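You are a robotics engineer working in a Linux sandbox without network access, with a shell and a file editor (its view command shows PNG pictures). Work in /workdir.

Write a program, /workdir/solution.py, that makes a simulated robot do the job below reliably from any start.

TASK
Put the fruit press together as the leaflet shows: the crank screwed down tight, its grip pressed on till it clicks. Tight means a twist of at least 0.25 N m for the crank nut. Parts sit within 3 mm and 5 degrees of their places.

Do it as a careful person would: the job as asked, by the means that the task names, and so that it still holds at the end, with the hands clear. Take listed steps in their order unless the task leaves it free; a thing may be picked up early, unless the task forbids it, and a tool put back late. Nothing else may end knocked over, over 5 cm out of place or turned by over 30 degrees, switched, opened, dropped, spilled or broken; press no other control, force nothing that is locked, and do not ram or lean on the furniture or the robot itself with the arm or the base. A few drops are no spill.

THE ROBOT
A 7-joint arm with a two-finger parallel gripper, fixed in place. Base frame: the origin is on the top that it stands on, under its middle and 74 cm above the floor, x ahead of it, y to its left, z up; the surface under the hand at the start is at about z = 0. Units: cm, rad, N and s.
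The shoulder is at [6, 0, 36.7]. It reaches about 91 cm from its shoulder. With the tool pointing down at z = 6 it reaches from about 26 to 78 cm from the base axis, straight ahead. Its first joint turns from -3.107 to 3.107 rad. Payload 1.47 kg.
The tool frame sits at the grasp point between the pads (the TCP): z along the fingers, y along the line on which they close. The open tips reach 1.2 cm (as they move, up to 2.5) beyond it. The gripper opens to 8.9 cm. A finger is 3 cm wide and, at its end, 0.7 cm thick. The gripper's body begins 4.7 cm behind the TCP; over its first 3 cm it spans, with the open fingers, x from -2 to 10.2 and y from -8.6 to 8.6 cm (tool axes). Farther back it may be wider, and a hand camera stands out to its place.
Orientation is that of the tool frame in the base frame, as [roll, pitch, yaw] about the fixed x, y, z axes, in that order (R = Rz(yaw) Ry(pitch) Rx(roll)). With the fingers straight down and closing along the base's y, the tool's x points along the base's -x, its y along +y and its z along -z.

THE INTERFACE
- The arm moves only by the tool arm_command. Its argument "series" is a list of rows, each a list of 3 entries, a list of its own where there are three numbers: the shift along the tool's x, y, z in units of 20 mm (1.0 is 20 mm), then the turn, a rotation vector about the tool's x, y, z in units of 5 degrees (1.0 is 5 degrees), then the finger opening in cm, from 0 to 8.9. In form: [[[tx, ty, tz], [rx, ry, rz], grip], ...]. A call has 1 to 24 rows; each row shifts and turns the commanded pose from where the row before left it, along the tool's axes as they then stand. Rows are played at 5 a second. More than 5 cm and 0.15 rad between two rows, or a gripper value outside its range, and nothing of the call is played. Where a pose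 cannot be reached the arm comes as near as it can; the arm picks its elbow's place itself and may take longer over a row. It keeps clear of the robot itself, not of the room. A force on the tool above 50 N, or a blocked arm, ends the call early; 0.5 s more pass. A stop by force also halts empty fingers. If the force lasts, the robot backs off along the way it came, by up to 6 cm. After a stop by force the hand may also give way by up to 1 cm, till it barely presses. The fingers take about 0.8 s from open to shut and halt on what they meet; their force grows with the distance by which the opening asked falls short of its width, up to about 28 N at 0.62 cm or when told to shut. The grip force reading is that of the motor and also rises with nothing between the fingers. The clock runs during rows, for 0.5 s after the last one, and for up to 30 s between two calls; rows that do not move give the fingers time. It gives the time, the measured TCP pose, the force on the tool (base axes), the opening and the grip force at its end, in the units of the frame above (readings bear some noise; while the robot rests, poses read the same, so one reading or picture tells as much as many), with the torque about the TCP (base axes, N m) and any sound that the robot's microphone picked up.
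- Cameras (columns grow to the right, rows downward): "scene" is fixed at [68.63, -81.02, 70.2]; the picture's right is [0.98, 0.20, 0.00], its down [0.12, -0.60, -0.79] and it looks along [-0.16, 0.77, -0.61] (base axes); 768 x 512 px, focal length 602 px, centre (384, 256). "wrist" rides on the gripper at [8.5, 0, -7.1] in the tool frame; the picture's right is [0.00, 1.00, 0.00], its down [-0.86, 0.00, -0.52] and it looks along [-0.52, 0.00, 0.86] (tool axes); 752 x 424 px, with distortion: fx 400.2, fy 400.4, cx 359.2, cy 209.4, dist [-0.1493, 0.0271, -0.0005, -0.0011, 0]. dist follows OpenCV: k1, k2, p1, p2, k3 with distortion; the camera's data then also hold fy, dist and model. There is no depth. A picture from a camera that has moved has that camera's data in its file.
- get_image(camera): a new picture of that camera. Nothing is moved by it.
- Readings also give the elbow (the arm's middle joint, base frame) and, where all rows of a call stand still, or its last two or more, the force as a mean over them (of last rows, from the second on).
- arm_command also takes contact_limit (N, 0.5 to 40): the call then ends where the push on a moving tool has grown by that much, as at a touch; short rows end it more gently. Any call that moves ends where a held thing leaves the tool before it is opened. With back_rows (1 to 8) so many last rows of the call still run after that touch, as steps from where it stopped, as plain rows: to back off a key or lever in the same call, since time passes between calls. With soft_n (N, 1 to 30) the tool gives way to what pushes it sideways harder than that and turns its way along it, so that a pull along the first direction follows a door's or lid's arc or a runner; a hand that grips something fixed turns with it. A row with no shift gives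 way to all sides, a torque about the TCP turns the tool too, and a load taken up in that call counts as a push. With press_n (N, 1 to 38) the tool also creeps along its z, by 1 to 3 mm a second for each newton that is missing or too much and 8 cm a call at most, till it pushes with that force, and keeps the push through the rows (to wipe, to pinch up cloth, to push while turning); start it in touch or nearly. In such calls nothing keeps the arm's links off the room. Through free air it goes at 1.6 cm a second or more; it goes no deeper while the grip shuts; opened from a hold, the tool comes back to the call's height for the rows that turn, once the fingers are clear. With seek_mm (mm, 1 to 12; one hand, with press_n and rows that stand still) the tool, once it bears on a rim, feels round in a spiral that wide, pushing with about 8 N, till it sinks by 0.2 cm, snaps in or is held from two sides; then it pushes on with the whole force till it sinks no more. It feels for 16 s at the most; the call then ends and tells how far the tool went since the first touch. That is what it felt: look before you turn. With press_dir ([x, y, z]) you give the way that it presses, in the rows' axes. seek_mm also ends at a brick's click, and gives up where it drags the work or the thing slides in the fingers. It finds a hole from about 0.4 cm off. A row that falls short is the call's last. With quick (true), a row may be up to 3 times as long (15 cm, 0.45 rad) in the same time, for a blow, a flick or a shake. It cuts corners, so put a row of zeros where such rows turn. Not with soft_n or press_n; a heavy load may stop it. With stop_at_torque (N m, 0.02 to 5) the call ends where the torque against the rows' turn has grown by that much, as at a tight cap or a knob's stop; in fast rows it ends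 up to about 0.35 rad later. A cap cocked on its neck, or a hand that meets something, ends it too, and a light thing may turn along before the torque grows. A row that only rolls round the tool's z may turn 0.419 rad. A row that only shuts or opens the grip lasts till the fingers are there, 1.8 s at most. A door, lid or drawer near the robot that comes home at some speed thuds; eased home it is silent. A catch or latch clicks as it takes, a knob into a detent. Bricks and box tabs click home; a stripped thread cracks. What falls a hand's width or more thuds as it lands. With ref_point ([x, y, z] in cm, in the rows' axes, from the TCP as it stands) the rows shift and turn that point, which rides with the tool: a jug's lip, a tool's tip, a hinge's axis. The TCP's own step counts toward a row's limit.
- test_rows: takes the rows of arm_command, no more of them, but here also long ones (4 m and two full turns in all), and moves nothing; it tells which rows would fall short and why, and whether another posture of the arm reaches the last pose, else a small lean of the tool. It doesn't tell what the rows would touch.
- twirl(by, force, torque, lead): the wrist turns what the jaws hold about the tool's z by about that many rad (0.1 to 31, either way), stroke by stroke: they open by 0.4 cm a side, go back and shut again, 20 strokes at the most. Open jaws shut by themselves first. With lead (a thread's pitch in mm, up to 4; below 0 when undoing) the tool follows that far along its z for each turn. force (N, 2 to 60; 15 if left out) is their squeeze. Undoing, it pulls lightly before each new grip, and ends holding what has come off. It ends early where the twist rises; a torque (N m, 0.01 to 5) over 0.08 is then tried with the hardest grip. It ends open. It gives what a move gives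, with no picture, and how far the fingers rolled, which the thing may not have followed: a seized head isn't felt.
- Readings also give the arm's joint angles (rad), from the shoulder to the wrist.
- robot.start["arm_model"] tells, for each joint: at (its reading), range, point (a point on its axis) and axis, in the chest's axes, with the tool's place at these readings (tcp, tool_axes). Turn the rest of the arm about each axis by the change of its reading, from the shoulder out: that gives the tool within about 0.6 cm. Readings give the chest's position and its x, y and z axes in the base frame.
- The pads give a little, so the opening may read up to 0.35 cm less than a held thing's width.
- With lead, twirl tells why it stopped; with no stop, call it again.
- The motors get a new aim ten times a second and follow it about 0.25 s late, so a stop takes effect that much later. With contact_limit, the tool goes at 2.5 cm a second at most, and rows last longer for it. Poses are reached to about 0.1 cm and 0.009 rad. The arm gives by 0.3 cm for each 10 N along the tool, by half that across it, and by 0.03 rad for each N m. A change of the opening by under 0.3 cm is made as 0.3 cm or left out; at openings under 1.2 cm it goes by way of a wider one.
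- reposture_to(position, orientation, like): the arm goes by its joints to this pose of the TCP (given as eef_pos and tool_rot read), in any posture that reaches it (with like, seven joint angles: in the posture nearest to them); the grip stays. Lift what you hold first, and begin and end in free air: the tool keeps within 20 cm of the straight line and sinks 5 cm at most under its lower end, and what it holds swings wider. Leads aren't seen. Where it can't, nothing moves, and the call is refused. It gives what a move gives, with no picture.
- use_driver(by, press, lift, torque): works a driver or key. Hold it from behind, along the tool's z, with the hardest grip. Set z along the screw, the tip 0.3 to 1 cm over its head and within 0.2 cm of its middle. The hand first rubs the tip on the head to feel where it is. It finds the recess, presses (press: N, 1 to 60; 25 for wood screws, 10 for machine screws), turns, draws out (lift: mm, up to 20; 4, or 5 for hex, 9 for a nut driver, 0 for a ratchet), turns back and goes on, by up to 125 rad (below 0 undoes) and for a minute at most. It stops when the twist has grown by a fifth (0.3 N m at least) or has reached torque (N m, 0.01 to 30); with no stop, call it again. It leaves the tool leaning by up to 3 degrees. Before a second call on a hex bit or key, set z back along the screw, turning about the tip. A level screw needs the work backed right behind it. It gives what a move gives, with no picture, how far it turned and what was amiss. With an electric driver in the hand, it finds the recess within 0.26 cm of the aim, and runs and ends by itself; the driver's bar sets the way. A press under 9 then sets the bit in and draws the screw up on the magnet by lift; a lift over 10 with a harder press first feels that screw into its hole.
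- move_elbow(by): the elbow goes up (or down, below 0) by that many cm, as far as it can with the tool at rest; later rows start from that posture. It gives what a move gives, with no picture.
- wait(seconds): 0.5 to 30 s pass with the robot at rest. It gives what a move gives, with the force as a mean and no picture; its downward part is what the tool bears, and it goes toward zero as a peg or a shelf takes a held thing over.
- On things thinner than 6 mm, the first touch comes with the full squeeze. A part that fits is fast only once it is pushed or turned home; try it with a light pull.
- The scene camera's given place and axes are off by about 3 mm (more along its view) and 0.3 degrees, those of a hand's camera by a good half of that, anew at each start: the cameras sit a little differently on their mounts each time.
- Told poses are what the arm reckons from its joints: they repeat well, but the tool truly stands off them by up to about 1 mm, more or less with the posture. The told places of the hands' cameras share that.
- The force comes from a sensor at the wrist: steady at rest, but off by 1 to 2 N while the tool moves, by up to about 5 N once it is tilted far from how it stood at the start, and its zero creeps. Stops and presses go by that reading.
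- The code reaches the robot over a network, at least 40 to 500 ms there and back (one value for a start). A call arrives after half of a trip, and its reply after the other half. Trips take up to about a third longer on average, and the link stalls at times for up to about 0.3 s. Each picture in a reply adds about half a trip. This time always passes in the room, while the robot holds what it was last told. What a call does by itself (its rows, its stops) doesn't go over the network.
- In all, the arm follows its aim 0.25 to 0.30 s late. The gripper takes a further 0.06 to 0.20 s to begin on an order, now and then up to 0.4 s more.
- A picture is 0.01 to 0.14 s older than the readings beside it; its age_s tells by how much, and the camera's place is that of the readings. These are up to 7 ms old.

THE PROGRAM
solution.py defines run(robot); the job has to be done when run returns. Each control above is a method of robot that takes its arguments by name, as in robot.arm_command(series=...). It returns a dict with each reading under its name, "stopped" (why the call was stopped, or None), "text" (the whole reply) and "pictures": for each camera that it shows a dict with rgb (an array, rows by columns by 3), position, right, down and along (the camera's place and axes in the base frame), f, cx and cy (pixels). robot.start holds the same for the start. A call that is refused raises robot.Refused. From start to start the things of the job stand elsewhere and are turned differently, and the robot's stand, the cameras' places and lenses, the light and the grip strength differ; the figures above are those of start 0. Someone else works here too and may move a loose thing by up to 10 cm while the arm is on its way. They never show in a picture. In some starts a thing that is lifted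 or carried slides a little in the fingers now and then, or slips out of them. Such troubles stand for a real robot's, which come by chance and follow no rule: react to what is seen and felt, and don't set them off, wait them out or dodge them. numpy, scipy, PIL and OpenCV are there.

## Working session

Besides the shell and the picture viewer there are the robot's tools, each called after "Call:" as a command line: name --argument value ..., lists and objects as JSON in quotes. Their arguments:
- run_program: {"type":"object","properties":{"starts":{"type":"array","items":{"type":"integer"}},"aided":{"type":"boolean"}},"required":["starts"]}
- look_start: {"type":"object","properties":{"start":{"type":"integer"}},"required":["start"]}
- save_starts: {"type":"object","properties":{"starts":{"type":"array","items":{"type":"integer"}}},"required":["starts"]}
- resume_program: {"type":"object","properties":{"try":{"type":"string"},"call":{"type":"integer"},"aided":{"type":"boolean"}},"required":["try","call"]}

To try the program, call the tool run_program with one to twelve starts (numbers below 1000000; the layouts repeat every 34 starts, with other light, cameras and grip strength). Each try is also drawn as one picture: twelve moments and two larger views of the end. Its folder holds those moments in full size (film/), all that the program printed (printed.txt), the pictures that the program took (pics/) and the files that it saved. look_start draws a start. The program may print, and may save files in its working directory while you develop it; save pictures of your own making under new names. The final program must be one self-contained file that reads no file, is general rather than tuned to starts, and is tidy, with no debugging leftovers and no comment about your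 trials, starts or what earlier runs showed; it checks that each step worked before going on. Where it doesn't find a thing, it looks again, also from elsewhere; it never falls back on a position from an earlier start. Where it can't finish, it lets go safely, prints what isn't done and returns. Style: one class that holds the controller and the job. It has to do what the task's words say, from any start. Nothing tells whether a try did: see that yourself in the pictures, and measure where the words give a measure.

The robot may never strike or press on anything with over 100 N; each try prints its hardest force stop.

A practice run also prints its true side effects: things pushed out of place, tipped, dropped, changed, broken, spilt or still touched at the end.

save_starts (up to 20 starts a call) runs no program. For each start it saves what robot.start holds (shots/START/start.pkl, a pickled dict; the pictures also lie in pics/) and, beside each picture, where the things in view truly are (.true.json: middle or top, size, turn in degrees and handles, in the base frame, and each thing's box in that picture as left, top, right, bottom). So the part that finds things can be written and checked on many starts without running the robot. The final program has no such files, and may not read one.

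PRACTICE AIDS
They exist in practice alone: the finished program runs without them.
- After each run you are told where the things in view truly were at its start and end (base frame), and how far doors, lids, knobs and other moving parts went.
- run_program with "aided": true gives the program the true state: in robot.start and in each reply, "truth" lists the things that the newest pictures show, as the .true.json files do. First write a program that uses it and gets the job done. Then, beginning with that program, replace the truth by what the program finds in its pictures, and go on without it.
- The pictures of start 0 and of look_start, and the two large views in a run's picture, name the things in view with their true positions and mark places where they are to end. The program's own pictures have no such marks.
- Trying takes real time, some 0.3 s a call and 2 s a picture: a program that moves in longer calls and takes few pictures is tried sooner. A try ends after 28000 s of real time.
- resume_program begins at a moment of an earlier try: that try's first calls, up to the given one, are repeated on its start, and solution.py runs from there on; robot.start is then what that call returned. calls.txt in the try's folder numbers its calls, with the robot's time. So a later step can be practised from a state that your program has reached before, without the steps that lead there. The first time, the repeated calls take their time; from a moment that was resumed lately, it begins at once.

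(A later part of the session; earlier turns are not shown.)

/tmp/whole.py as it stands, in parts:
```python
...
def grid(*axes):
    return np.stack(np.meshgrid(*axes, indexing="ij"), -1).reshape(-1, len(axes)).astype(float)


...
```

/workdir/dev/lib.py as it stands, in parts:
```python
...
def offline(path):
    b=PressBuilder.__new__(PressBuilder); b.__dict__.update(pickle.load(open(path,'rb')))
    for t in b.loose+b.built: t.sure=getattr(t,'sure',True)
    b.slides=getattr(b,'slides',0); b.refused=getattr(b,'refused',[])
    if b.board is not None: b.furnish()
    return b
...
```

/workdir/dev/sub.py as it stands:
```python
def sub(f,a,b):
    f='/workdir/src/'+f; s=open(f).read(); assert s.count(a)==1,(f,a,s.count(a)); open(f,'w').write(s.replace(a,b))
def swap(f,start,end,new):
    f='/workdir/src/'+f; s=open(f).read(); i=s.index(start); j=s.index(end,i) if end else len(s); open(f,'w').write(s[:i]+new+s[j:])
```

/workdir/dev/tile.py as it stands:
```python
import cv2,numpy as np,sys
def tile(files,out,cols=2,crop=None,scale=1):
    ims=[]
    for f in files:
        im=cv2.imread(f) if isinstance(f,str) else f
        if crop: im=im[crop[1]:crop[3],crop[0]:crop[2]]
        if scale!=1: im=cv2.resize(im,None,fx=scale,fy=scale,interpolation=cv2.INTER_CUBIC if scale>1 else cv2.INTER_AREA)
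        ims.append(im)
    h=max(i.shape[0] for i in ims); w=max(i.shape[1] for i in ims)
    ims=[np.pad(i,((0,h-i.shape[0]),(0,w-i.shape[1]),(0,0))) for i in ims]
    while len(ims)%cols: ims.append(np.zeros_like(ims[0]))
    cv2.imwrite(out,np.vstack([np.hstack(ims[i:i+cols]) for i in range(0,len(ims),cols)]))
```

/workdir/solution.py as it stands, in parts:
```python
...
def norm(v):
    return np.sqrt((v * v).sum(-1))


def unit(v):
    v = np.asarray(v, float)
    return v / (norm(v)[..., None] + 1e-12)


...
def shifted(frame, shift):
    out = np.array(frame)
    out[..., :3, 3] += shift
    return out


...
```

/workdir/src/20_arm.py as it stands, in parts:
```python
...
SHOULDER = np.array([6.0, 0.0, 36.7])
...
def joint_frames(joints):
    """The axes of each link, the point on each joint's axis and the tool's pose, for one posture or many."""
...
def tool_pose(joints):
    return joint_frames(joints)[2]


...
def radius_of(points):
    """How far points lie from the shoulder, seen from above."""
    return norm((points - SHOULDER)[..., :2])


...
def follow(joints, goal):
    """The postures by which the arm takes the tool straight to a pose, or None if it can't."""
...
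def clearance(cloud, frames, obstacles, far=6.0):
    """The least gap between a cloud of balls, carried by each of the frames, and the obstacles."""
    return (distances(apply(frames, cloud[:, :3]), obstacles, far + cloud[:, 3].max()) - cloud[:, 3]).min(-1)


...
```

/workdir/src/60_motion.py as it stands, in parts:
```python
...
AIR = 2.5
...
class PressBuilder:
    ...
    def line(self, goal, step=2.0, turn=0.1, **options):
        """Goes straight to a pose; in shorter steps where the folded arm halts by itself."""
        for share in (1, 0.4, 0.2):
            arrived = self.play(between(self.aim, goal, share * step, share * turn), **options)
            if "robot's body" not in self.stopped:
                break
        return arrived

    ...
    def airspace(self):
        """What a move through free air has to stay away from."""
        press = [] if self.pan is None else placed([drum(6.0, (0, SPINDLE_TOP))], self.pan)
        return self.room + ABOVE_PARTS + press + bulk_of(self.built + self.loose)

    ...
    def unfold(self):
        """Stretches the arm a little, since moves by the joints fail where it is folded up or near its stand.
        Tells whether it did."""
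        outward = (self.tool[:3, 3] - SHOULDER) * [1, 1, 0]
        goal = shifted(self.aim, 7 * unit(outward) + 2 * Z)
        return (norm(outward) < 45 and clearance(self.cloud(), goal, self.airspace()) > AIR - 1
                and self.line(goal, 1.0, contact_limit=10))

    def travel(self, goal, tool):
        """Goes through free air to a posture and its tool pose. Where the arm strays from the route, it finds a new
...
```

```bash
cd /workdir && ls && ls src dev && wc -l solution.py && grep -n "def awkwardness" -A 25 src/20_arm.py && grep -n "def unfold" -A 40 src/*.py
```

```text
build.sh
dev
pics
runs
shots
solution.py
src
start0
dev:
a.png
all.py
b.png
base.py
collect.py
data
dims.py
e1.py
e2.py
kin0.py
lib.py
meas.py
odd.sh
recal.py
refuse.py
refuse2.py
room.py
sheet.py
sheet0.png
sheet12.png
sheet16.png
sheet20.png
sheet24.png
sheet28.png
sheet32.png
sheet4.png
sheet8.png
show.sh
spy.py
src_v1
sub.py
sum.sh
t0.py
t1.py
t10.py
t11.py
t12.py
t13.py
t14.py
t15.py
t16.py
t17.py
t18.py
t19.py
t2.py
t20.py
t21.py
t22.py
t23.py
t24.py
t25.py
t26.py
t27.py
t3.py
t4.py
t5.py
t6.py
t7.py
t8.py
t9.py
tile.py
truth.py
wrap.py

src:
10_geometry.py
20_arm.py
30_shapes.py
33_fixtures.py
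35_parts.py
40_vision.py
42_search.py
44_board.py
60_motion.py
62_looking.py
63_finding.py
64_planning.py
66_handling.py
70_job.py
72_crank.py
80_build.py
99_run.py
2503 solution.py
127:def awkwardness(joints):
128-    """A cost that favours a high elbow, an arm that is neither twisted nor folded up, and joints far from their ends."""
129-    elbow = joint_frames(joints)[1][3]
130-    room = np.minimum(joints - JOINT_LOW, JOINT_HIGH - joints)
131-    return (0.4 * joints[..., 2] ** 2 + 0.12 * joints[..., 4] ** 2 + 0.03 * (66 - elbow[..., 2])
132-            + 8 * (np.maximum(0.55 - room, 0) ** 2).sum(-1) + 6 * np.maximum(0.75 - joints[..., 3], 0)
133-            + 5 * np.maximum(joints[..., 3] - 2.7, 0) + np.maximum(np.abs(joints[..., 0]) - 1.7, 0))
134-
135-
136-def tip_reach(opening):
137-    """How far the fingertips stand beyond the tool's centre; they swing on links."""
138-    return np.sqrt(5.5 ** 2 - (opening / 2 - 0.9) ** 2) - 3.0
139-
140-
141-def balls(centres, radius):
142-    return np.column_stack([centres, np.broadcast_to(radius, len(centres))])
143-
144-
145-def both_sides(cloud):
146-    return np.vstack([cloud, cloud * np.array([1, -1, 1, 1])[:cloud.shape[1]]])
147-
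148-
149-def finger_balls(opening, gap=0.5):
150-    half, tip = opening / 2, tip_reach(opening)
151-    pad = grid(spaced(-1.4, 1.4, gap), [half + 0.1, half + 0.58], spaced(tip - 3.9, tip - 0.1, gap))
152-    back = grid(spaced(-0.8, 0.8, gap), [half + 1.2], spaced(tip - 3.9, tip - 1.0, gap))
src/60_motion.py:197:    def unfold(self):
src/60_motion.py-198-        """Stretches the arm a little, since moves by the joints fail where it is folded up or near its stand.
src/60_motion.py-199-        Tells whether it did."""
src/60_motion.py-200-        outward = (self.tool[:3, 3] - SHOULDER) * [1, 1, 0]
src/60_motion.py-201-        goal = shifted(self.aim, 7 * unit(outward) + 2 * Z)
src/60_motion.py-202-        return (norm(outward) < 45 and clearance(self.cloud(), goal, self.airspace()) > AIR - 1
src/60_motion.py-203-                and self.line(goal, 1.0, contact_limit=10))
src/60_motion.py-204-
src/60_motion.py-205-    def travel(self, goal, tool):
src/60_motion.py-206-        """Goes through free air to a posture and its tool pose. Where the arm strays from the route, it finds a new
src/60_motion.py-207-        one; where it meets something, it goes back a step and gives up."""
src/60_motion.py-208-        for _ in range(3):
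src/60_motion.py-209-            self.get_clear()
src/60_motion.py-210-            route = next(filter(None, (self.find_route(goal, growth) for growth in (2.0, 2.0, 1.0, 0.4, 0.4))), None)
src/60_motion.py-211-            if route is None:
src/60_motion.py-212-                if self.joints[3] > 2.6 and self.unfold():
src/60_motion.py-213-                    continue
src/60_motion.py-214-                return False
src/60_motion.py-215-            ends = [self.joints, *route]
src/60_motion.py-216-            stops = [joints for a, b in zip(ends, route)
src/60_motion.py-217-                     for joints in np.linspace(a, b, int(np.abs(b - a).max()) + 2)[1:]]
src/60_motion.py-218-            for joints in stops:
src/60_motion.py-219-                before = self.joints, self.aim
src/60_motion.py-220-                if not self.reposture(joints, tool if joints is stops[-1] else tool_pose(joints)):
src/60_motion.py-221-                    if "blocked" in self.stopped or "force" in self.stopped:
src/60_motion.py-222-                        self.reposture(*before)
src/60_motion.py-223-                    if self.stopped == "refused":
src/60_motion.py-224-                        self.refused.append(goal)
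src/60_motion.py-225-                        self.unfold()
src/60_motion.py-226-                    return False
src/60_motion.py-227-                if joints is stops[-1]:
src/60_motion.py-228-                    return True
src/60_motion.py-229-                if np.abs(self.joints - joints).max() > 0.7:
src/60_motion.py-230-                    break
src/60_motion.py-231-        return False
src/60_motion.py-232-
src/60_motion.py-233-    def go(self, tool):
src/60_motion.py-234-        """Goes to a tool pose in free air, in any good posture."""
src/60_motion.py-235-        cloud, obstacles = self.cloud(), self.airspace()
src/60_motion.py-236-        if clearance(cloud, tool, obstacles) < AIR:
src/60_motion.py-237-            return False
```

```bash
cd /workdir && cat src/60_motion.py
```

```text
# ------------------------------------------------------------------------------------------------ the job

ABOVE_PARTS = [block((-200, 200), (-200, 200), (-50, 13))]
ABOVE_ALL = [block((-200, 200), (-200, 200), (-50, 24))]
AIR = 2.5
ARM_MARGIN = 1.0
STAND_OFF, HOVER = 5.0, 1.5
STARTING_TURN = 0.5
CRANK_OPENING, CRANK_PLAY = 3.6, 0.58
TIGHT = 0.5
DABS = np.vstack([0 * Z, 0.14 * heading(np.arange(6) * np.pi / 3), 0.27 * heading(np.arange(12) * np.pi / 6)])


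class PressBuilder:
    """Moves the arm, looks through the cameras and builds the press."""

    def __init__(self, robot):
        self.robot, self.clicked, self.slides = robot, False, 0
        self.note(robot.start)
        self.aim, self.opening = self.tool, WIDE_OPEN
        self.mount = inverse(self.tool) @ make_view(robot.start["pictures"]["wrist"]).frame
        self.corrections = {"wrist": np.eye(4), "scene": np.eye(4)}
        self.whites = {}
        self.random = np.random.default_rng(0)
        self.board = self.pan = self.leaflet = self.held = None
        self.room = ABOVE_ALL + STAND + AWNING
        self.loose, self.built, self.refused = [], [], []
        self.last_seen, self.unseen = {}, {}

    # Moving

    def note(self, reply):
        self.tool = pose(reply["eef_pos"], Rotation.from_euler("xyz", reply["tool_rot"]).as_matrix())
        self.joints = np.array(reply["joint angles"], float)
        self.force, self.moment = np.array(reply["wrist_force"], float), np.array(reply["moment"], float)
        self.width, self.stopped, self.reply = reply["gripper_width"], reply.get("stopped") or "", reply["text"]
        self.listen(reply)
        if "left the tool" in self.stopped:
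            self.lose_held()

    def listen(self, reply):
        """Keeps track of whether a push fit has clicked home and not popped off again."""
        heard = " ".join(line for line in reply["text"].splitlines() if line.startswith("heard"))
        self.clicked = (self.clicked or "click" in heard or "snap" in heard) and "pop" not in heard

    def lose_held(self):
        if self.held is not None:
            self.last_seen[self.held.kind] = np.append(self.tool[:2, 3], 2)
        self.held = None

    def play(self, goals, **options):
        """Takes the tool through closely spaced poses. Tells whether it got to the last without a stop."""
        for first in range(0, len(goals), 24):
            rows = []
            for goal in goals[first:first + 24]:
                step, self.aim = inverse(self.aim) @ goal, goal
                rows.append([(step[:3, 3] / 2).tolist(), (to_vector(step[:3, :3]) / DEG / 5).tolist(),
                             float(self.opening)])
            self.note(self.robot.arm_command(series=rows, **options))
            ended = bool(self.stopped) or "out of reach" in self.reply
            astray = norm(self.tool[:3, 3] - self.aim[:3, 3]) > 0.3 + 0.035 * norm(self.force)
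            if ended or astray or "press_n" in options:
                self.aim = self.tool
            if ended:
                return False
        return True

    def line(self, goal, step=2.0, turn=0.1, **options):
        """Goes straight to a pose; in shorter steps where the folded arm halts by itself."""
        for share in (1, 0.4, 0.2):
            arrived = self.play(between(self.aim, goal, share * step, share * turn), **options)
            if "robot's body" not in self.stopped:
                break
        return arrived

    def shift(self, vector, step=2.0, **options):
        return self.line(shifted(self.aim, vector), step, **options)

    def roll(self, angle, step, **options):
        return self.play(self.aim @ turned(np.linspace(0, angle, int(abs(angle) / step) + 2)[1:]), **options)

    def rest(self, rows=3, **options):
        return self.play([self.aim] * rows, **options)

    def downward(self, force):
        """The options for pressing straight down."""
        return {"press_n": force, "press_dir": (-self.aim[2, :3]).tolist()}

    def fingers(self, opening):
        self.opening = float(np.clip(opening, 0, WIDE_OPEN))
        self.rest(1)

    def obstacles(self, without=None):
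        return (self.room + bulk_of(thing for thing in self.built if thing is not without)
                + swollen(bulk_of(thing for thing in self.loose if thing is not without), 0.12))

    def airspace(self):
        """What a move through free air has to stay away from."""
        press = [] if self.pan is None else placed([drum(6.0, (0, SPINDLE_TOP))], self.pan)
        return self.room + ABOVE_PARTS + press + bulk_of(self.built + self.loose)

    def cloud(self):
        """Balls around the hand and what it holds."""
        if self.held is None:
            return rough_hand_balls(self.opening)
        return np.vstack([rough_hand_balls(self.width),
                          balls(apply(self.held.in_hand, PARTS[self.held.kind].skin), 0.2)])

    def leeway(self, joints, cloud, obstacles):
        """How much room the arm and the hand have in each posture. A held thing is kept over the table."""
        tools = tool_pose(joints)
        gaps = np.minimum(arm_clearance(joints, cloud, obstacles), clearance(cloud, tools, obstacles))
        return gaps if self.held is None else np.minimum(gaps, (inverse(self.board) @ tools)[..., 1, 3] - TABLE_FRONT)

    def choose_postures(self, tool, cloud, obstacles, margin):
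        """The postures for a tool pose that keep the arm clear, with their costs, the best first."""
        joints = postures(tool)
        if not len(joints):
            return joints, np.zeros(0)
        gaps = arm_clearance(joints, cloud, obstacles)
        costs = awkwardness(joints) + 0.15 * np.maximum(5 - gaps, 0) + 0.12 * norm(joints - self.joints)
        costs += sum(3.0 * (norm(joints - refused) < 0.6) for refused in self.refused)
        order = [k for k in np.argsort(costs) if gaps[k] > margin]
        return joints[order], costs[order]

    def find_route(self, goal, growth):
        """Postures between which the joints can move evenly from here to the goal, or None.
        From either end, the room on the way has to grow by so many cm for each rad."""
        cloud, obstacles, start = self.cloud(), self.airspace(), self.joints
        slack = np.minimum(self.leeway(np.array([start, goal]), cloud, obstacles) - 0.3, AIR)

        def free(a, b):
            path = np.linspace(a, b, int(np.abs(b - a).max() / 0.07) + 3)
            needed = np.minimum(slack[0] + growth * norm(path - start), slack[1] + growth * norm(path - goal))
            return all((self.leeway(path[k::3], cloud, obstacles) > np.minimum(needed[k::3], AIR)).all()
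                       for k in range(3))

        def extend(ways, via):
            nearest = sorted(ways[1:], key=lambda way: norm(way[-1] - via))[:2]
            return next((way + [via] for way in ways[:1] + nearest if free(way[-1], via)), None)

        if free(start, goal):
            return [goal]
        trees = [[start]], [[goal]]
        lifts = [follow(end, shifted(tool_pose(end), 6 * Z)) for end in (start, goal)]
        vias = [lift[-1] for lift in lifts if lift is not None]
        for spread in (0.3, 0.6, 0.9):
            some = start + self.random.uniform(0, 1, (200, 1)) * (goal - start)
            some += self.random.normal(0, spread, (200, 7))
            some = some[(joint_room(some) > 0.15) & (some[:, 3] > 0.4)]
            some = some[self.leeway(some, cloud, obstacles) > AIR + 1.5]
            vias += list(some[np.argsort(norm(some - start) + norm(some - goal))][:30])
        for via in vias:
            ways = [extend(tree, via) for tree in trees]
            if all(ways):
                return ways[0][1:] + ways[1][-2::-1]
            for tree, way in zip(trees, ways):
                tree += [way] if way else []
        return None

    def headroom(self, tool, cloud):
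        """How far the tool has to rise from a pose to be in free air."""
        rises = np.arange(0, 36, 1.0)
        gaps = clearance(cloud, shifted(tool + 0 * rises[:, None, None], rises[:, None] * Z), self.airspace())
        return rises[(gaps > min(AIR, gaps.max()) - 0.2).argmax()]

    def get_clear(self):
        """Takes the hand up into free air. Where something is over it, it steps back or aside first."""
        cloud, hand, obstacles = self.cloud(), hand_balls(self.width), self.obstacles()
        ways = (-self.tool[:3, 2], unit((self.tool[:3, 3] - SHOULDER) * [1, 1, 0]), self.tool[:3, 0], -self.tool[:3, 0])
        steps = [0 * Z] + [length * way for length in (2, 5) for way in ways]
        for _ in range(4):
            if self.board is None or self.headroom(self.aim, cloud) == 0:
                return True
            asides = [shifted(self.aim, step) for step in steps]
            tops = [shifted(aside, self.headroom(aside, cloud) * Z) for aside in asides]
            gaps = np.array([clearance(hand, np.concatenate([np.linspace(self.aim, a, 5), np.linspace(a, top, 24)]),
                                       obstacles, 2.0).min() for a, top in zip(asides, tops)])
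            k = (gaps > min(gaps.max() - 0.05, 0.3)).argmax()
            care = {"contact_limit": 12} if gaps[k] < 1.5 else {}
            if not steps.pop(k).any() or self.line(asides[k], 1.0, **care):
                self.line(tops[k], 3.0, **care)
        return self.headroom(self.aim, cloud) == 0

    def reposture(self, joints, tool, splits=2):
        """Goes by the joints to a nearby posture and its tool pose; in shorter steps if that is refused."""
        try:
            self.note(self.robot.reposture_to(position=tool[:3, 3].tolist(), like=joints.tolist(),
                                              orientation=Rotation.from_matrix(tool[:3, :3]).as_euler("xyz").tolist()))
        except self.robot.Refused:
            self.stopped = "refused"
            steps = [(via, tool_pose(via)) for via in np.linspace(self.joints, joints, 4)[1:-1]] + [(joints, tool)]
            return splits > 0 and all(self.reposture(*step, splits - 1) for step in steps)
        self.aim = self.tool if self.stopped else tool
        return not self.stopped

    def unfold(self):
        """Stretches the arm a little, since moves by the joints fail where it is folded up or near its stand.
        Tells whether it did."""
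        outward = (self.tool[:3, 3] - SHOULDER) * [1, 1, 0]
        goal = shifted(self.aim, 7 * unit(outward) + 2 * Z)
        return (norm(outward) < 45 and clearance(self.cloud(), goal, self.airspace()) > AIR - 1
                and self.line(goal, 1.0, contact_limit=10))

    def travel(self, goal, tool):
        """Goes through free air to a posture and its tool pose. Where the arm strays from the route, it finds a new
        one; where it meets something, it goes back a step and gives up."""
        for _ in range(3):
            self.get_clear()
            route = next(filter(None, (self.find_route(goal, growth) for growth in (2.0, 2.0, 1.0, 0.4, 0.4))), None)
            if route is None:
                if self.joints[3] > 2.6 and self.unfold():
                    continue
                return False
            ends = [self.joints, *route]
            stops = [joints for a, b in zip(ends, route)
                     for joints in np.linspace(a, b, int(np.abs(b - a).max()) + 2)[1:]]
            for joints in stops:
                before = self.joints, self.aim
                if not self.reposture(joints, tool if joints is stops[-1] else tool_pose(joints)):
                    if "blocked" in self.stopped or "force" in self.stopped:
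                        self.reposture(*before)
                    if self.stopped == "refused":
                        self.refused.append(goal)
                        self.unfold()
                    return False
                if joints is stops[-1]:
                    return True
                if np.abs(self.joints - joints).max() > 0.7:
                    break
        return False

    def go(self, tool):
        """Goes to a tool pose in free air, in any good posture."""
        cloud, obstacles = self.cloud(), self.airspace()
        if clearance(cloud, tool, obstacles) < AIR:
            return False
        joints, _ = self.choose_postures(tool, cloud, obstacles, AIR)
        return len(joints) > 0 and self.travel(joints[0], tool)
```

```bash
cd /workdir && cat build.sh dev/sub.py && cat dev/t27.py | head -60 && ls -t dev/*.py | head -5
```

```text
#!/bin/bash
# build.sh [dev tail files...]
cd /workdir; cat src/[0-9]*.py > solution.py
for f in "$@"; do echo >> solution.py; cat dev/$f >> solution.py; done
python3 -c "import ast;ast.parse(open('/workdir/solution.py').read())" && wc -l solution.py
def sub(f,a,b):
    f='/workdir/src/'+f; s=open(f).read(); assert s.count(a)==1,(f,a,s.count(a)); open(f,'w').write(s.replace(a,b))
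def swap(f,start,end,new):
    f='/workdir/src/'+f; s=open(f).read(); i=s.index(start); j=s.index(end,i) if end else len(s); open(f,'w').write(s[:i]+new+s[j:])
exec(open('/workdir/dev/lib.py').read())
kind=sys.argv[1]; N=int(sys.argv[2]); lo,hi=float(sys.argv[3]),float(sys.argv[4]); rng=np.random.default_rng(2); part=PARTS[kind]
step={'stave':3,'ring':4,'plunger':5,'spacer':6,'washer':7,'nut':8,'grip':9}[kind]
B=[offline(glob.glob(f'/workdir/runs/{s}/state_s{step}_*.pkl')[0]) for s in ('039_start31','039_start28','039_start29','039_start32','037_start10','037_start12')]
def stance():
    return part.stances[rng.integers(len(part.stances))] if kind in('nut','spacer') else part.stances[-1]
def settle(b,f):
    pts=apply(f,part.skin); return shifted(f,(BOARD_TOP*(b.beyond_board(pts).min()<0)+.02-pts[:,2].min())*Z)
res=[]; t0=time.time()
while len(res)<N:
    b=B[rng.integers(6)]; b.loose=[]; b.furnish(); b.slides=0
    x,y=rng.uniform(-52,52),rng.uniform(-22,26)
    edge=max(abs(x)-42,abs(y-2.5)-16)
    f=settle(b,b.board@pose((x,y,0))@turned(rng.uniform(0,7))@stance())
    pts=apply(f,np.vstack([part.skin,part.core]))
    if not lo<radius_of(f[:3,3])<hi or distances(pts,b.room+bulk_of(b.built)).min()<-.05: continue
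    t=new_thing(kind,f); b.loose=[t]
    seats={'grip':lambda:b.part('nut').frame@GRIP_SEAT@around(24),'stave':lambda:b.pan@stave_seats(PAN_SLOTS[5:6]),'ring':lambda:b.pan@pose(RING_SEAT*Z)@around(8),
      'nut':lambda:b.pan@pose(SPINDLE_TOP*Z)@around(24)}.get(kind,lambda:b.pan@pose({'plunger':PAN_FLOOR,'spacer':SPACER_SEAT,'washer':WASHER_SEAT}[kind]*Z)@around(24))()
    story=['(%.0f %.0f) r%.0f'%(x,y,radius_of(middle(t)))]
    for k in range(4):
        r='direct' if b.plan_transfer(t,seats) else 'away' if any(b.plan_transfer(t,p) for p,_ in b.resting_places(t)) else None
        if r: break
        p=b.plan_slide(t); t.tries+=1
        if not p: r='NONE'; break
        b.slides+=1; t.frame=settle(b,shifted(t.frame,p.shift-p.pushing*unit(p.shift))); story.append('%s%s r%.0f'%('push' if p.pushing else 'draw',(p.shift@b.board[:3,:3])[:2].round(),radius_of(middle(t))))
    res.append(r or 'LOOP')
    if len(story)>1 or r=='NONE': print(res[-1],*story,flush=True)
print(kind,{k:res.count(k) for k in set(res)},round(time.time()-t0))
dev/spy.py
dev/lib.py
dev/t24.py
dev/wrap.py
dev/t27.py
```

```bash
cd /workdir && python3 - <<'E'
exec(open('/workdir/dev/sub.py').read())
sub('20_arm.py','''"""A cost that favours a high elbow, an arm that is neither twisted nor folded up, and joints far from their ends."""''','''"""A cost that favours a high elbow, an arm neither twisted nor folded up, and joints far from their ends."""''')
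swap('60_motion.py','''        outward = (self.tool[:3, 3] - SHOULDER) * [1, 1, 0]
        goal = shifted(self.aim, 7''','''    def travel(''','''        outward = (self.tool[:3, 3] - SHOULDER) * [1, 1, 0]
        cloud, obstacles = self.cloud(), self.airspace()
        needed = min(clearance(cloud, self.aim, obstacles) - 0.3, AIR - 1)
        for out, up in ((7, 2), (4, 8), (0, 12)) if norm(outward) < 45 else ():
            goal = shifted(self.aim, out * unit(outward) + up * Z)
            if clearance(cloud, np.linspace(self.aim, goal, 8), obstacles).min() > needed:
                return self.line(goal, 1.0, contact_limit=10)
        return False

''')
E
./build.sh; cat dev/lib.py | head -80; ls runs/040_start112 | head -50; awk 'length>120' solution.py | wc -l
```

```text
2507 solution.py
import glob,os,pickle,sys,time,json
sys.path.insert(0,'/workdir/dev')
from tile import tile
_src=''.join(open(_f).read() for _f in sorted(glob.glob('/workdir/src/[0-9]*.py'))); open('/tmp/whole.py','w').write(_src)
exec(compile(_src,'/tmp/whole.py','exec'),globals())
np.set_printoptions(precision=3,suppress=True,linewidth=170)
def oldview(path):
    g,p,r=pickle.load(open(path+'.pkl','rb')); v=make_view(list(g['pictures'].values())[0])
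    v.tool=pose(p,Rotation.from_euler('xyz',r).as_matrix()); return v
def draw(view,items,scale=2,crop=True,screens=(),pad=25):
    im=cv2.resize(view.rgb[:,:,::-1],None,fx=scale,fy=scale,interpolation=cv2.INTER_CUBIC); im=(255*(im/255.)**.75).astype(np.uint8); allp=[]
    for m,T in items:
        e=visible_edges(m,T,view,screens); allp.append(e.pixels)
        for p,c in zip((e.pixels+.5)*scale-.5,e.contour): cv2.circle(im,(int(p[0]*16),int(p[1]*16)),12,(0,255,0) if c else (255,255,0),-1,cv2.LINE_AA,4)
    allp=np.concatenate(allp) if allp else []
    if crop and len(allp):
        lo=np.maximum((allp.min(0)-pad)*scale,0).astype(int); hi=((allp.max(0)+pad)*scale).astype(int); im=im[lo[1]:hi[1],lo[0]:hi[0]]
    return im
def picview(path):
    j=json.load(open(path[:-4]+'.json')); j=j.get('camera',j) if 'position' not in j else j
    j['rgb']=cv2.imread(path)[:,:,::-1].copy(); return make_view(j)
def load_survey(path):
    d=pickle.load(open(path,'rb'))
    for v in d['views']:
        v.rgb=cv2.imdecode(v.rgb,1); v.light=cv2.GaussianBlur(v.rgb.astype(np.float32)/255,(0,0),.7); v.maps={}; v.grain=np.median(norm((v.light[::4,2:]-v.light[::4,:-2])@TONES))/2
    return d
NAMES={'oak stave':'stave','slotted ring':'ring','pressing plunger':'plunger','spacer block':'spacer','thrust washer':'washer','crank nut':'nut','crank grip':'grip'}
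def truth_of(s):
    T=json.load(open(f'/workdir/shots/{s%34}/pics/000_scene.true.json'))['things']; W=json.load(open(f'/workdir/shots/{s%34}/pics/000_wrist.true.json'))['things']
    T+=[w for w in W if not any(t['centre']==w['centre'] for t in T)]
    return [Record(kind=NAMES[t['name']],centre=np.array(t['centre']),yaw=t['yaw'],tilt=t['tilt']) for t in T if t['name'] in NAMES]
def room_of(D):
    r=TABLE+STAND+placed(BOARD_BULK+PAN_BULK+SURROUNDINGS,D['board'])
    return r+(placed(LEAFLET_BULK,D['leaflet']) if D['leaflet'] is not None else [])
def offline(path):
    b=PressBuilder.__new__(PressBuilder); b.__dict__.update(pickle.load(open(path,'rb')))
    for t in b.loose+b.built: t.sure=getattr(t,'sure',True)
    b.slides=getattr(b,'slides',0); b.refused=getattr(b,'refused',[])
    if b.board is not None: b.furnish()
    return b
def oldpic(b,path):
    j=json.load(open(path[:-4]+'.json')); j=j.get('camera',j) if 'position' not in j else j
    j['rgb']=cv2.imread(path)[:,:,::-1].copy(); return b.develop('wrist' if 'wrist' in path else 'scene',j)
def pic_of(run,call):
    calls=[int(l.split()[0]) for l in open(f'/workdir/runs/{run}/calls.txt') if 'get_image' in l]
    pics=sorted(glob.glob(f'/workdir/runs/{run}/pics/*.png'),key=lambda p:int(os.path.basename(p).split('_')[0]))
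    k=max(i for i,c in enumerate(calls) if c<=call)
    return pics[len(pics)-len(calls)+k]
def views_in(b,run,last,n):
    P=sorted(glob.glob(f'/workdir/runs/{run}/pics/*.png'),key=lambda p:int(os.path.basename(p).split('_')[0]))
    P=[p for p in P if not os.path.basename(p).startswith('000_')]
    return [oldpic(b,p) for p in P[last-n:last]]
def onb(b,t): return '%s%s t%.0f q%.2f'%(t.kind,apply(inverse(b.board),middle(t)[None])[0].round(1),angle_between(t.frame[:3,2],Z)/DEG,t.quality)
calls.txt
film
film.png
log.txt
pics
printed.txt
solution.py
state_c_grip_1012.pkl
state_c_grip_940.pkl
state_c_grip_979.pkl
state_c_nut_734.pkl
state_c_plunger_616.pkl
state_c_ring_587.pkl
state_c_spacer_657.pkl
state_c_stave_100.pkl
state_c_stave_130.pkl
state_c_stave_145.pkl
state_c_stave_182.pkl
state_c_stave_200.pkl
state_c_stave_245.pkl
state_c_stave_291.pkl
state_c_stave_334.pkl
state_c_stave_355.pkl
state_c_stave_377.pkl
state_c_stave_412.pkl
state_c_stave_452.pkl
state_c_stave_470.pkl
state_c_stave_490.pkl
state_c_stave_509.pkl
state_c_stave_530.pkl
state_c_stave_63.pkl
state_c_washer_704.pkl
state_end_1074.pkl
state_s0_0.pkl
state_s10_1020.pkl
state_s11_1064.pkl
state_s12_1073.pkl
state_s1_29.pkl
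state_s2_63.pkl
state_s3_291.pkl
state_s4_587.pkl
state_s5_616.pkl
state_s6_657.pkl
state_s7_704.pkl
state_s8_734.pkl
state_s9_932.pkl
0
```

```bash
cd /workdir && cat > dev/t28.py <<'E'
exec(open('/workdir/dev/lib.py').read())
for s in ('state_s3_291','state_c_stave_355','state_s8_734','state_s9_932'):
    b=offline(f'/workdir/runs/040_start112/{s}.pkl')
    b.joints=np.array([0.82,0.74,-1.72,3.06,-0.86,-0.91,-2.09]); b.tool=b.aim=tool_pose(b.joints); b.held=None; b.opening=4
    b.line=lambda goal,*a,**k:(print(' goal',goal[:3,3]-b.aim[:3,3]),True)[1]
    print(s,b.aim[:3,3],clearance(b.cloud(),b.aim,b.airspace()),b.unfold())
E
python3 dev/t28.py
```

```text
 goal [ 0.  0. 12.]
state_s3_291 [ 32.449 -22.337  18.837] 2.21879887297052 True
 goal [ 0.  0. 12.]
state_c_stave_355 [ 32.449 -22.337  18.837] 2.21879887297052 True
 goal [ 0.  0. 12.]
state_s8_734 [ 32.449 -22.337  18.837] 2.21879887297052 True
 goal [ 0.  0. 12.]
state_s9_932 [ 32.449 -22.337  18.837] 2.21879887297052 True
```

```bash
cd /workdir && sed -n 1,126p src/20_arm.py; cat src/10_geometry.py
```

```text
# ------------------------------------------------------------------------------------------- arm and hand

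SHOULDER = np.array([6.0, 0.0, 36.7])
UPPER_ARM = np.array([5.25, 0.0, 29.3])
FOREARM = np.array([-7.75, 0.0, 34.25])
WRIST = np.array([-7.6, 0.0, 9.7])
HAND_LENGTH = 14.98
JOINT_LOW = np.array([-3.054, -2.024, -3.054, -0.052, -3.054, -1.658, -3.054])
JOINT_HIGH = np.array([3.054, 2.059, 3.054, 3.159, 3.054, 3.106, 3.054])
JOINT_AXES = (2, 1, 2, 1, 2, 1, 2)
WIDE_OPEN = 8.9

# Balls that cover the links: the joint that carries each, its centre from that joint, and its radius.
LINK_BALLS = [(2, (0, 0, 12), 7.0), (2, (0, 0, 20), 6.5), (2, (5.25, 0, 29.3), 8.0),
              (3, (-7.75, 0, 4), 6.5), (3, (-7.75, 0, 12), 5.5), (3, (-7.75, 0, 19), 5.0),
              (4, (0, 0, -10), 5.0), (4, (0, -3, -5), 4.8), (4, (0, -3.5, 0), 4.8), (4, (0, 1, 0), 4.8),
              (5, (-4, 0, 0), 4.8), (5, (-7.6, 0, -2.5), 4.8), (5, (-7.6, 0, 2.5), 4.6), (5, (-7.6, 0, 7), 4.6)]
LINK_RADII = np.array([ball[2] for ball in LINK_BALLS])


def joint_frames(joints):
    """The axes of each link, the point on each joint's axis and the tool's pose, for one posture or many."""
    joints = np.asarray(joints, float)
    rots = [spin(joints[..., 0], 2)]
    for k in range(1, 7):
        rots.append(rots[-1] @ spin(joints[..., k], JOINT_AXES[k]))
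    shoulder = SHOULDER + 0 * joints[..., :3]
    elbow = shoulder + rots[2] @ UPPER_ARM
    wrist = elbow + rots[3] @ FOREARM
    flange = wrist + rots[5] @ WRIST
    tool = pose(flange + rots[6][..., 2] * HAND_LENGTH, rots[6] * [-1, -1, 1])
    return rots, [shoulder, shoulder, shoulder, elbow, wrist, wrist, flange], tool


def tool_pose(joints):
    return joint_frames(joints)[2]


def link_balls(joints):
    rots, places, _ = joint_frames(joints)
    return np.stack([places[k] + rots[k] @ np.array(centre, float) for k, centre, _ in LINK_BALLS], -2)


def joint_room(joints):
    return np.minimum(joints - JOINT_LOW, JOINT_HIGH - joints).min(-1)


def postures(tool, count=90):
    """All postures that reach a tool pose, for evenly spaced angles of the last joint."""
    last = np.linspace(JOINT_LOW[6], JOINT_HIGH[6], count)
    hand = tool[:3, :3] @ spin(-last - np.pi, 2)
    reach = tool[:3, 3] - tool[:3, 2] * HAND_LENGTH - hand @ WRIST - SHOULDER
    upper, fore = norm(UPPER_ARM), norm(FOREARM)
    cosine = (norm(reach) ** 2 - upper ** 2 - fore ** 2) / (2 * upper * fore)
    keep = np.abs(cosine) < 0.9995
    last, hand, line = last[keep], hand[keep], unit(reach[keep])
    bend = np.arccos(cosine[keep]) + np.arctan2(UPPER_ARM[0], UPPER_ARM[2]) - np.arctan2(FOREARM[0], FOREARM[2])
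    elbow = spin(bend, 1)
    chord = unit(UPPER_ARM + elbow @ FOREARM)
    local = np.stack([np.cross(Y, chord), Y + 0 * chord, chord], 1)
    slant = (local @ elbow[:, :, 2:])[..., 0]
    along = (hand[:, :, 1] * line).sum(1)
    across = hand[:, :, 1] - line * along[:, None]
    swivel = -slant[:, 2] * along / (slant[:, 0] * norm(across) + 1e-12)
    out = []
    for side in (1, -1):
        sine = side * np.sqrt(np.clip(1 - swivel ** 2, 0, 1))
        x = unit(across) * swivel[:, None] + np.cross(line, unit(across)) * sine[:, None]
        arm = np.stack([x, np.cross(line, x), line], 2) @ local
        rest = np.swapaxes(arm @ elbow, 1, 2) @ hand
        roll, pitch = np.arctan2(-rest[:, 0, 1], rest[:, 1, 1]), np.arctan2(-rest[:, 2, 0], rest[:, 2, 2])
        pitch = np.where(pitch < -2.4, pitch + 2 * np.pi, pitch)
        for s in (1, -1):
            out.append(np.stack([np.arctan2(s * arm[:, 1, 2], s * arm[:, 0, 2]),
                                 s * np.arccos(np.clip(arm[:, 2, 2], -1, 1)),
                                 np.arctan2(s * arm[:, 2, 1], -s * arm[:, 2, 0]),
                                 bend, roll, pitch, last], 1)[np.abs(swivel) < 1])
    out = np.concatenate(out)
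    return out[joint_room(out) > 0.1]


def radius_of(points):
    """How far points lie from the shoulder, seen from above."""
    return norm((points - SHOULDER)[..., :2])


def unhandiness(tools):
    """A guess at how hard tool poses are for the arm: it likes the fingers down, or outward when far."""
    outward = (tools[..., :3, 3] - SHOULDER) * [1, 1, 0]
    lean = np.interp(norm(outward), (10, 25, 55, 80), (-0.3, 0, 0.1, 0.9))
    easiest = unit(outward) * np.sin(lean)[..., None] - Z * np.cos(lean)[..., None]
    inward = np.maximum(-(tools[..., :3, 2] * unit(outward)).sum(-1), 0)
    return (3 * (1 - (tools[..., :3, 2] * easiest).sum(-1)) + inward * ramp(norm(outward), 30, 60)
            + 0.3 * np.maximum(-(tools[..., :3, 0] * unit(outward)).sum(-1), 0) ** 2)


def follow(joints, goal):
    """The postures by which the arm takes the tool straight to a pose, or None if it can't."""
    start = tool_pose(joints)
    way = difference(goal, start)
    count = int(max(norm(way[:3]) / 2, norm(way[3:]) / 0.12)) + 1
    path = [np.array(joints, float)]
    for share in np.arange(1, count + 1) / count:
        aim, joints = nudged(start, way * share), path[-1]
        for _ in range(12):
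            rots, places, tool = joint_frames(joints)
            error = difference(aim, tool) * [1, 1, 1, 20, 20, 20]
            if norm(error) < 0.03:
                break
            axes = np.array([rot[:, k] for rot, k in zip(rots, JOINT_AXES)])
            jacobian = np.hstack([np.cross(axes, tool[:3, 3] - places), 20 * axes]).T
            joints = joints + jacobian.T @ np.linalg.solve(jacobian @ jacobian.T + 0.05 * np.eye(6), error)
        else:
            return None
        if joint_room(joints) < 0.03 or np.abs(joints - path[-1]).max() > 0.6:
            return None
        path.append(joints)


def follow_all(joints, goals):
    """The postures on each leg of a way through several poses, for as many legs as the arm can follow."""
    leg = follow(joints, goals[0]) if goals else None
    return [] if leg is None else [leg] + follow_all(leg[-1], goals[1:])


"""Puts the fruit press together: eight staves, ring, plunger, spacer, washer, crank nut and grip.

Every part is found by fitting its shape to pictures, is measured again in the fingers, is put on under
force control and is then looked at in its place. Lengths are in cm, poses are 4 x 4 matrices.
"""
from types import SimpleNamespace as Record

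import cv2
import numpy as np
from scipy.optimize import least_squares
from scipy.spatial import ConvexHull
from scipy.spatial.transform import Rotation

# ---------------------------------------------------------------------------------------------- geometry

X, Y, Z = np.eye(3)
DEG = np.pi / 180


def norm(v):
    return np.sqrt((v * v).sum(-1))


def unit(v):
    v = np.asarray(v, float)
    return v / (norm(v)[..., None] + 1e-12)


def spin(angle, axis):
    """Rotations by an angle, or an array of angles, about the axis with the given index."""
    angle = np.asarray(angle, float)
    i, j = (axis + 1) % 3, (axis + 2) % 3
    rot = np.zeros(angle.shape + (3, 3))
    rot[..., axis, axis] = 1
    rot[..., i, i] = rot[..., j, j] = np.cos(angle)
    rot[..., j, i] = np.sin(angle)
    rot[..., i, j] = -np.sin(angle)
    return rot


def from_vector(vector):
    return Rotation.from_rotvec(vector).as_matrix()


def to_vector(rot):
    return Rotation.from_matrix(rot).as_rotvec()


def swing(a, b):
    """The least rotation that takes direction a to direction b."""
    axis = np.cross(a, b)
    return from_vector(unit(axis) * np.arctan2(norm(axis), np.dot(a, b)))


def pose(place=(0, 0, 0), rot=np.eye(3)):
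    place, rot = np.asarray(place, float), np.asarray(rot, float)
    out = np.zeros(np.broadcast_shapes(place.shape[:-1], rot.shape[:-2]) + (4, 4))
    out[..., :3, :3], out[..., :3, 3], out[..., 3, 3] = rot, place, 1
    return out


def turned(angle, axis=2):
    return pose(rot=spin(angle, axis))


def inverse(frame):
    rot = np.swapaxes(frame[..., :3, :3], -1, -2)
    return pose(-(rot @ frame[..., :3, 3:])[..., 0], rot)


def apply(frame, points):
    """Points (n, 3) as seen from outside a frame, or from outside each frame of a stack."""
    return points @ np.swapaxes(frame[..., :3, :3], -1, -2) + frame[..., None, :3, 3]


def shifted(frame, shift):
    out = np.array(frame)
    out[..., :3, 3] += shift
    return out


def nudged(frame, step):
    """A frame shifted by step[:3] and turned about its origin by step[3:], both in the outer axes."""
    return pose(frame[..., :3, 3] + step[..., :3], from_vector(step[..., 3:]) @ frame[..., :3, :3])


def difference(frame, origin):
    """The step that nudges origin to frame."""
    return np.concatenate([frame[:3, 3] - origin[:3, 3], to_vector(frame[:3, :3] @ origin[:3, :3].T)])


def between(start, goal, step, turn):
    """Evenly spaced frames from after the start up to the goal."""
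    way = difference(goal, start)
    count = int(max(norm(way[:3]) / step, norm(way[3:]) / turn)) + 1
    return [nudged(start, way * (k + 1) / count) for k in range(count)]


def angle_between(a, b):
    return float(np.arccos(np.clip(np.dot(unit(a), unit(b)), -1, 1)))


def ramp(values, zero, one):
    return np.clip((values - zero) / (one - zero), 0, 1)


def heading(angle):
    angle = np.asarray(angle, float)
    return np.stack([np.cos(angle), np.sin(angle), 0 * angle], -1)


def grid(*axes):
    return np.stack(np.meshgrid(*axes, indexing="ij"), -1).reshape(-1, len(axes)).astype(float)


def spaced(low, high, gap):
    return np.linspace(low, high, max(2, int(np.ceil((high - low) / gap - 1e-9)) + 1))
```

```bash
cd /workdir && python3 - <<'E'
exec(open('/workdir/dev/sub.py').read())
swap('60_motion.py','''        outward = (self.tool[:3, 3] - SHOULDER) * [1, 1, 0]
        cloud, obstacles''','''    def travel(''','''        cloud, obstacles, place = self.cloud(), self.airspace(), self.aim[:3, 3]
        wrist = joint_frames(self.joints)[1][4] - SHOULDER
        steps = 8 * unit(grid((-1, 0, 1), (-1, 0, 1), (0.3, 1.5)))
        gains = norm(wrist + steps) - norm(wrist) + radius_of(place + steps) - radius_of(place)
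        needed = min(clearance(cloud, self.aim, obstacles) - 0.3, AIR - 1)
        for k in np.argsort(-gains):
            goal = shifted(self.aim, steps[k])
            if gains[k] > 3 and clearance(cloud, np.linspace(self.aim, goal, 8), obstacles).min() > needed:
                return radius_of(place) < 45 and self.line(goal, 1.0, contact_limit=10)
        return False

''')
E
cat > dev/t28.py <<'E'
exec(open('/workdir/dev/lib.py').read())
for s in ('state_s3_291','state_s9_932'):
  for J in ([0.82,0.74,-1.72,3.06,-0.86,-0.91,-2.09],[1.199, -0.588, -0.621, 2.34, -0.34, 1.312, -2.391],[0.3,-0.3,0,2.8,0,0.6,0]):
    b=offline(f'/workdir/runs/040_start112/{s}.pkl')
    b.joints=np.array(J); b.tool=b.aim=tool_pose(b.joints); b.held=None; b.opening=4
    def line(goal,*a,**k):
        p=follow(b.joints,goal); print(' goal',goal[:3,3]-b.aim[:3,3],None if p is None else p[-1]); return True
    b.line=line
    print(s,b.aim[:3,3],b.aim[:3,2],clearance(b.cloud(),b.aim,b.airspace()),b.unfold())
E
python3 dev/t28.py
```

```text
 goal [-5.534 -5.534  1.66 ] [ 0.418  0.625 -1.767  2.995 -1.095 -1.002 -2.315]
state_s3_291 [ 32.449 -22.337  18.837] [ 0.466 -0.447 -0.763] 2.21879887297052 True
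 goal [7.663 0.    2.299] [ 1.278 -0.338 -0.803  2.075 -0.249  1.312 -2.574]
state_s3_291 [37.118 14.283 37.122] [ 0.001  0.001 -1.   ] 6.0 True
 goal [7.663 0.    2.299] [ 0.277 -0.108 -0.036  2.53  -0.002  0.678 -0.057]
state_s3_291 [36.268  9.363 19.099] [ 0.04   0.012 -0.999] 3.2785066875416944 True
 goal [-5.534 -5.534  1.66 ] [ 0.418  0.625 -1.767  2.995 -1.095 -1.002 -2.315]
state_s9_932 [ 32.449 -22.337  18.837] [ 0.466 -0.447 -0.763] 2.21879887297052 True
 goal [7.663 0.    2.299] [ 1.278 -0.338 -0.803  2.075 -0.249  1.312 -2.574]
state_s9_932 [37.118 14.283 37.122] [ 0.001  0.001 -1.   ] 6.0 True
 goal [7.663 0.    2.299] [ 0.277 -0.108 -0.036  2.53  -0.002  0.678 -0.057]
state_s9_932 [36.268  9.363 19.099] [ 0.04   0.012 -0.999] 3.2785066875416944 True
```

```bash
cd /workdir && ./build.sh && awk 'length>120' solution.py | wc -l && python3 -m pyflakes solution.py 2>&1 | head; tail -30 solution.py; cp solution.py dev/final_041.py; md5sum solution.py
```

```text
2509 solution.py
0
python3.13: No module named pyflakes
                ("the grip", self.fit_grip),
                ("checking that the crank is still tight", lambda: self.screw_down(met=True)),
                ("the last look over all parts", self.review)]

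    def attempt(self, step):
        """Runs a step, and runs it again if a call in it is refused or a calculation breaks down."""
        for _ in range(4):
            try:
                self.put_aside()
                return step()
            except (self.robot.Refused, ArithmeticError, LookupError, ValueError, AttributeError, TypeError) as error:
                print("Starting the step again after:", repr(error))
                self.aim = self.tool
        return False

    def build(self):
        """Does the steps in their order, up to the first that fails, and leaves the hand empty and clear."""
        steps = self.steps()
        while steps and self.attempt(steps[0][1]):
            steps.pop(0)
        self.attempt(self.step_back)
        print("Not done: " + ", ".join(name for name, _ in steps) if steps else "The press is put together.")

    def step_back(self):
        if self.board is not None:
            self.get_clear()
            self.shift(min(max(40 - self.tool[2, 3], 0), 8) * Z, contact_limit=10)

def run(robot):
    PressBuilder(robot).build()
2addb9b2936a3394d877f9e064e6ff30  solution.py
```

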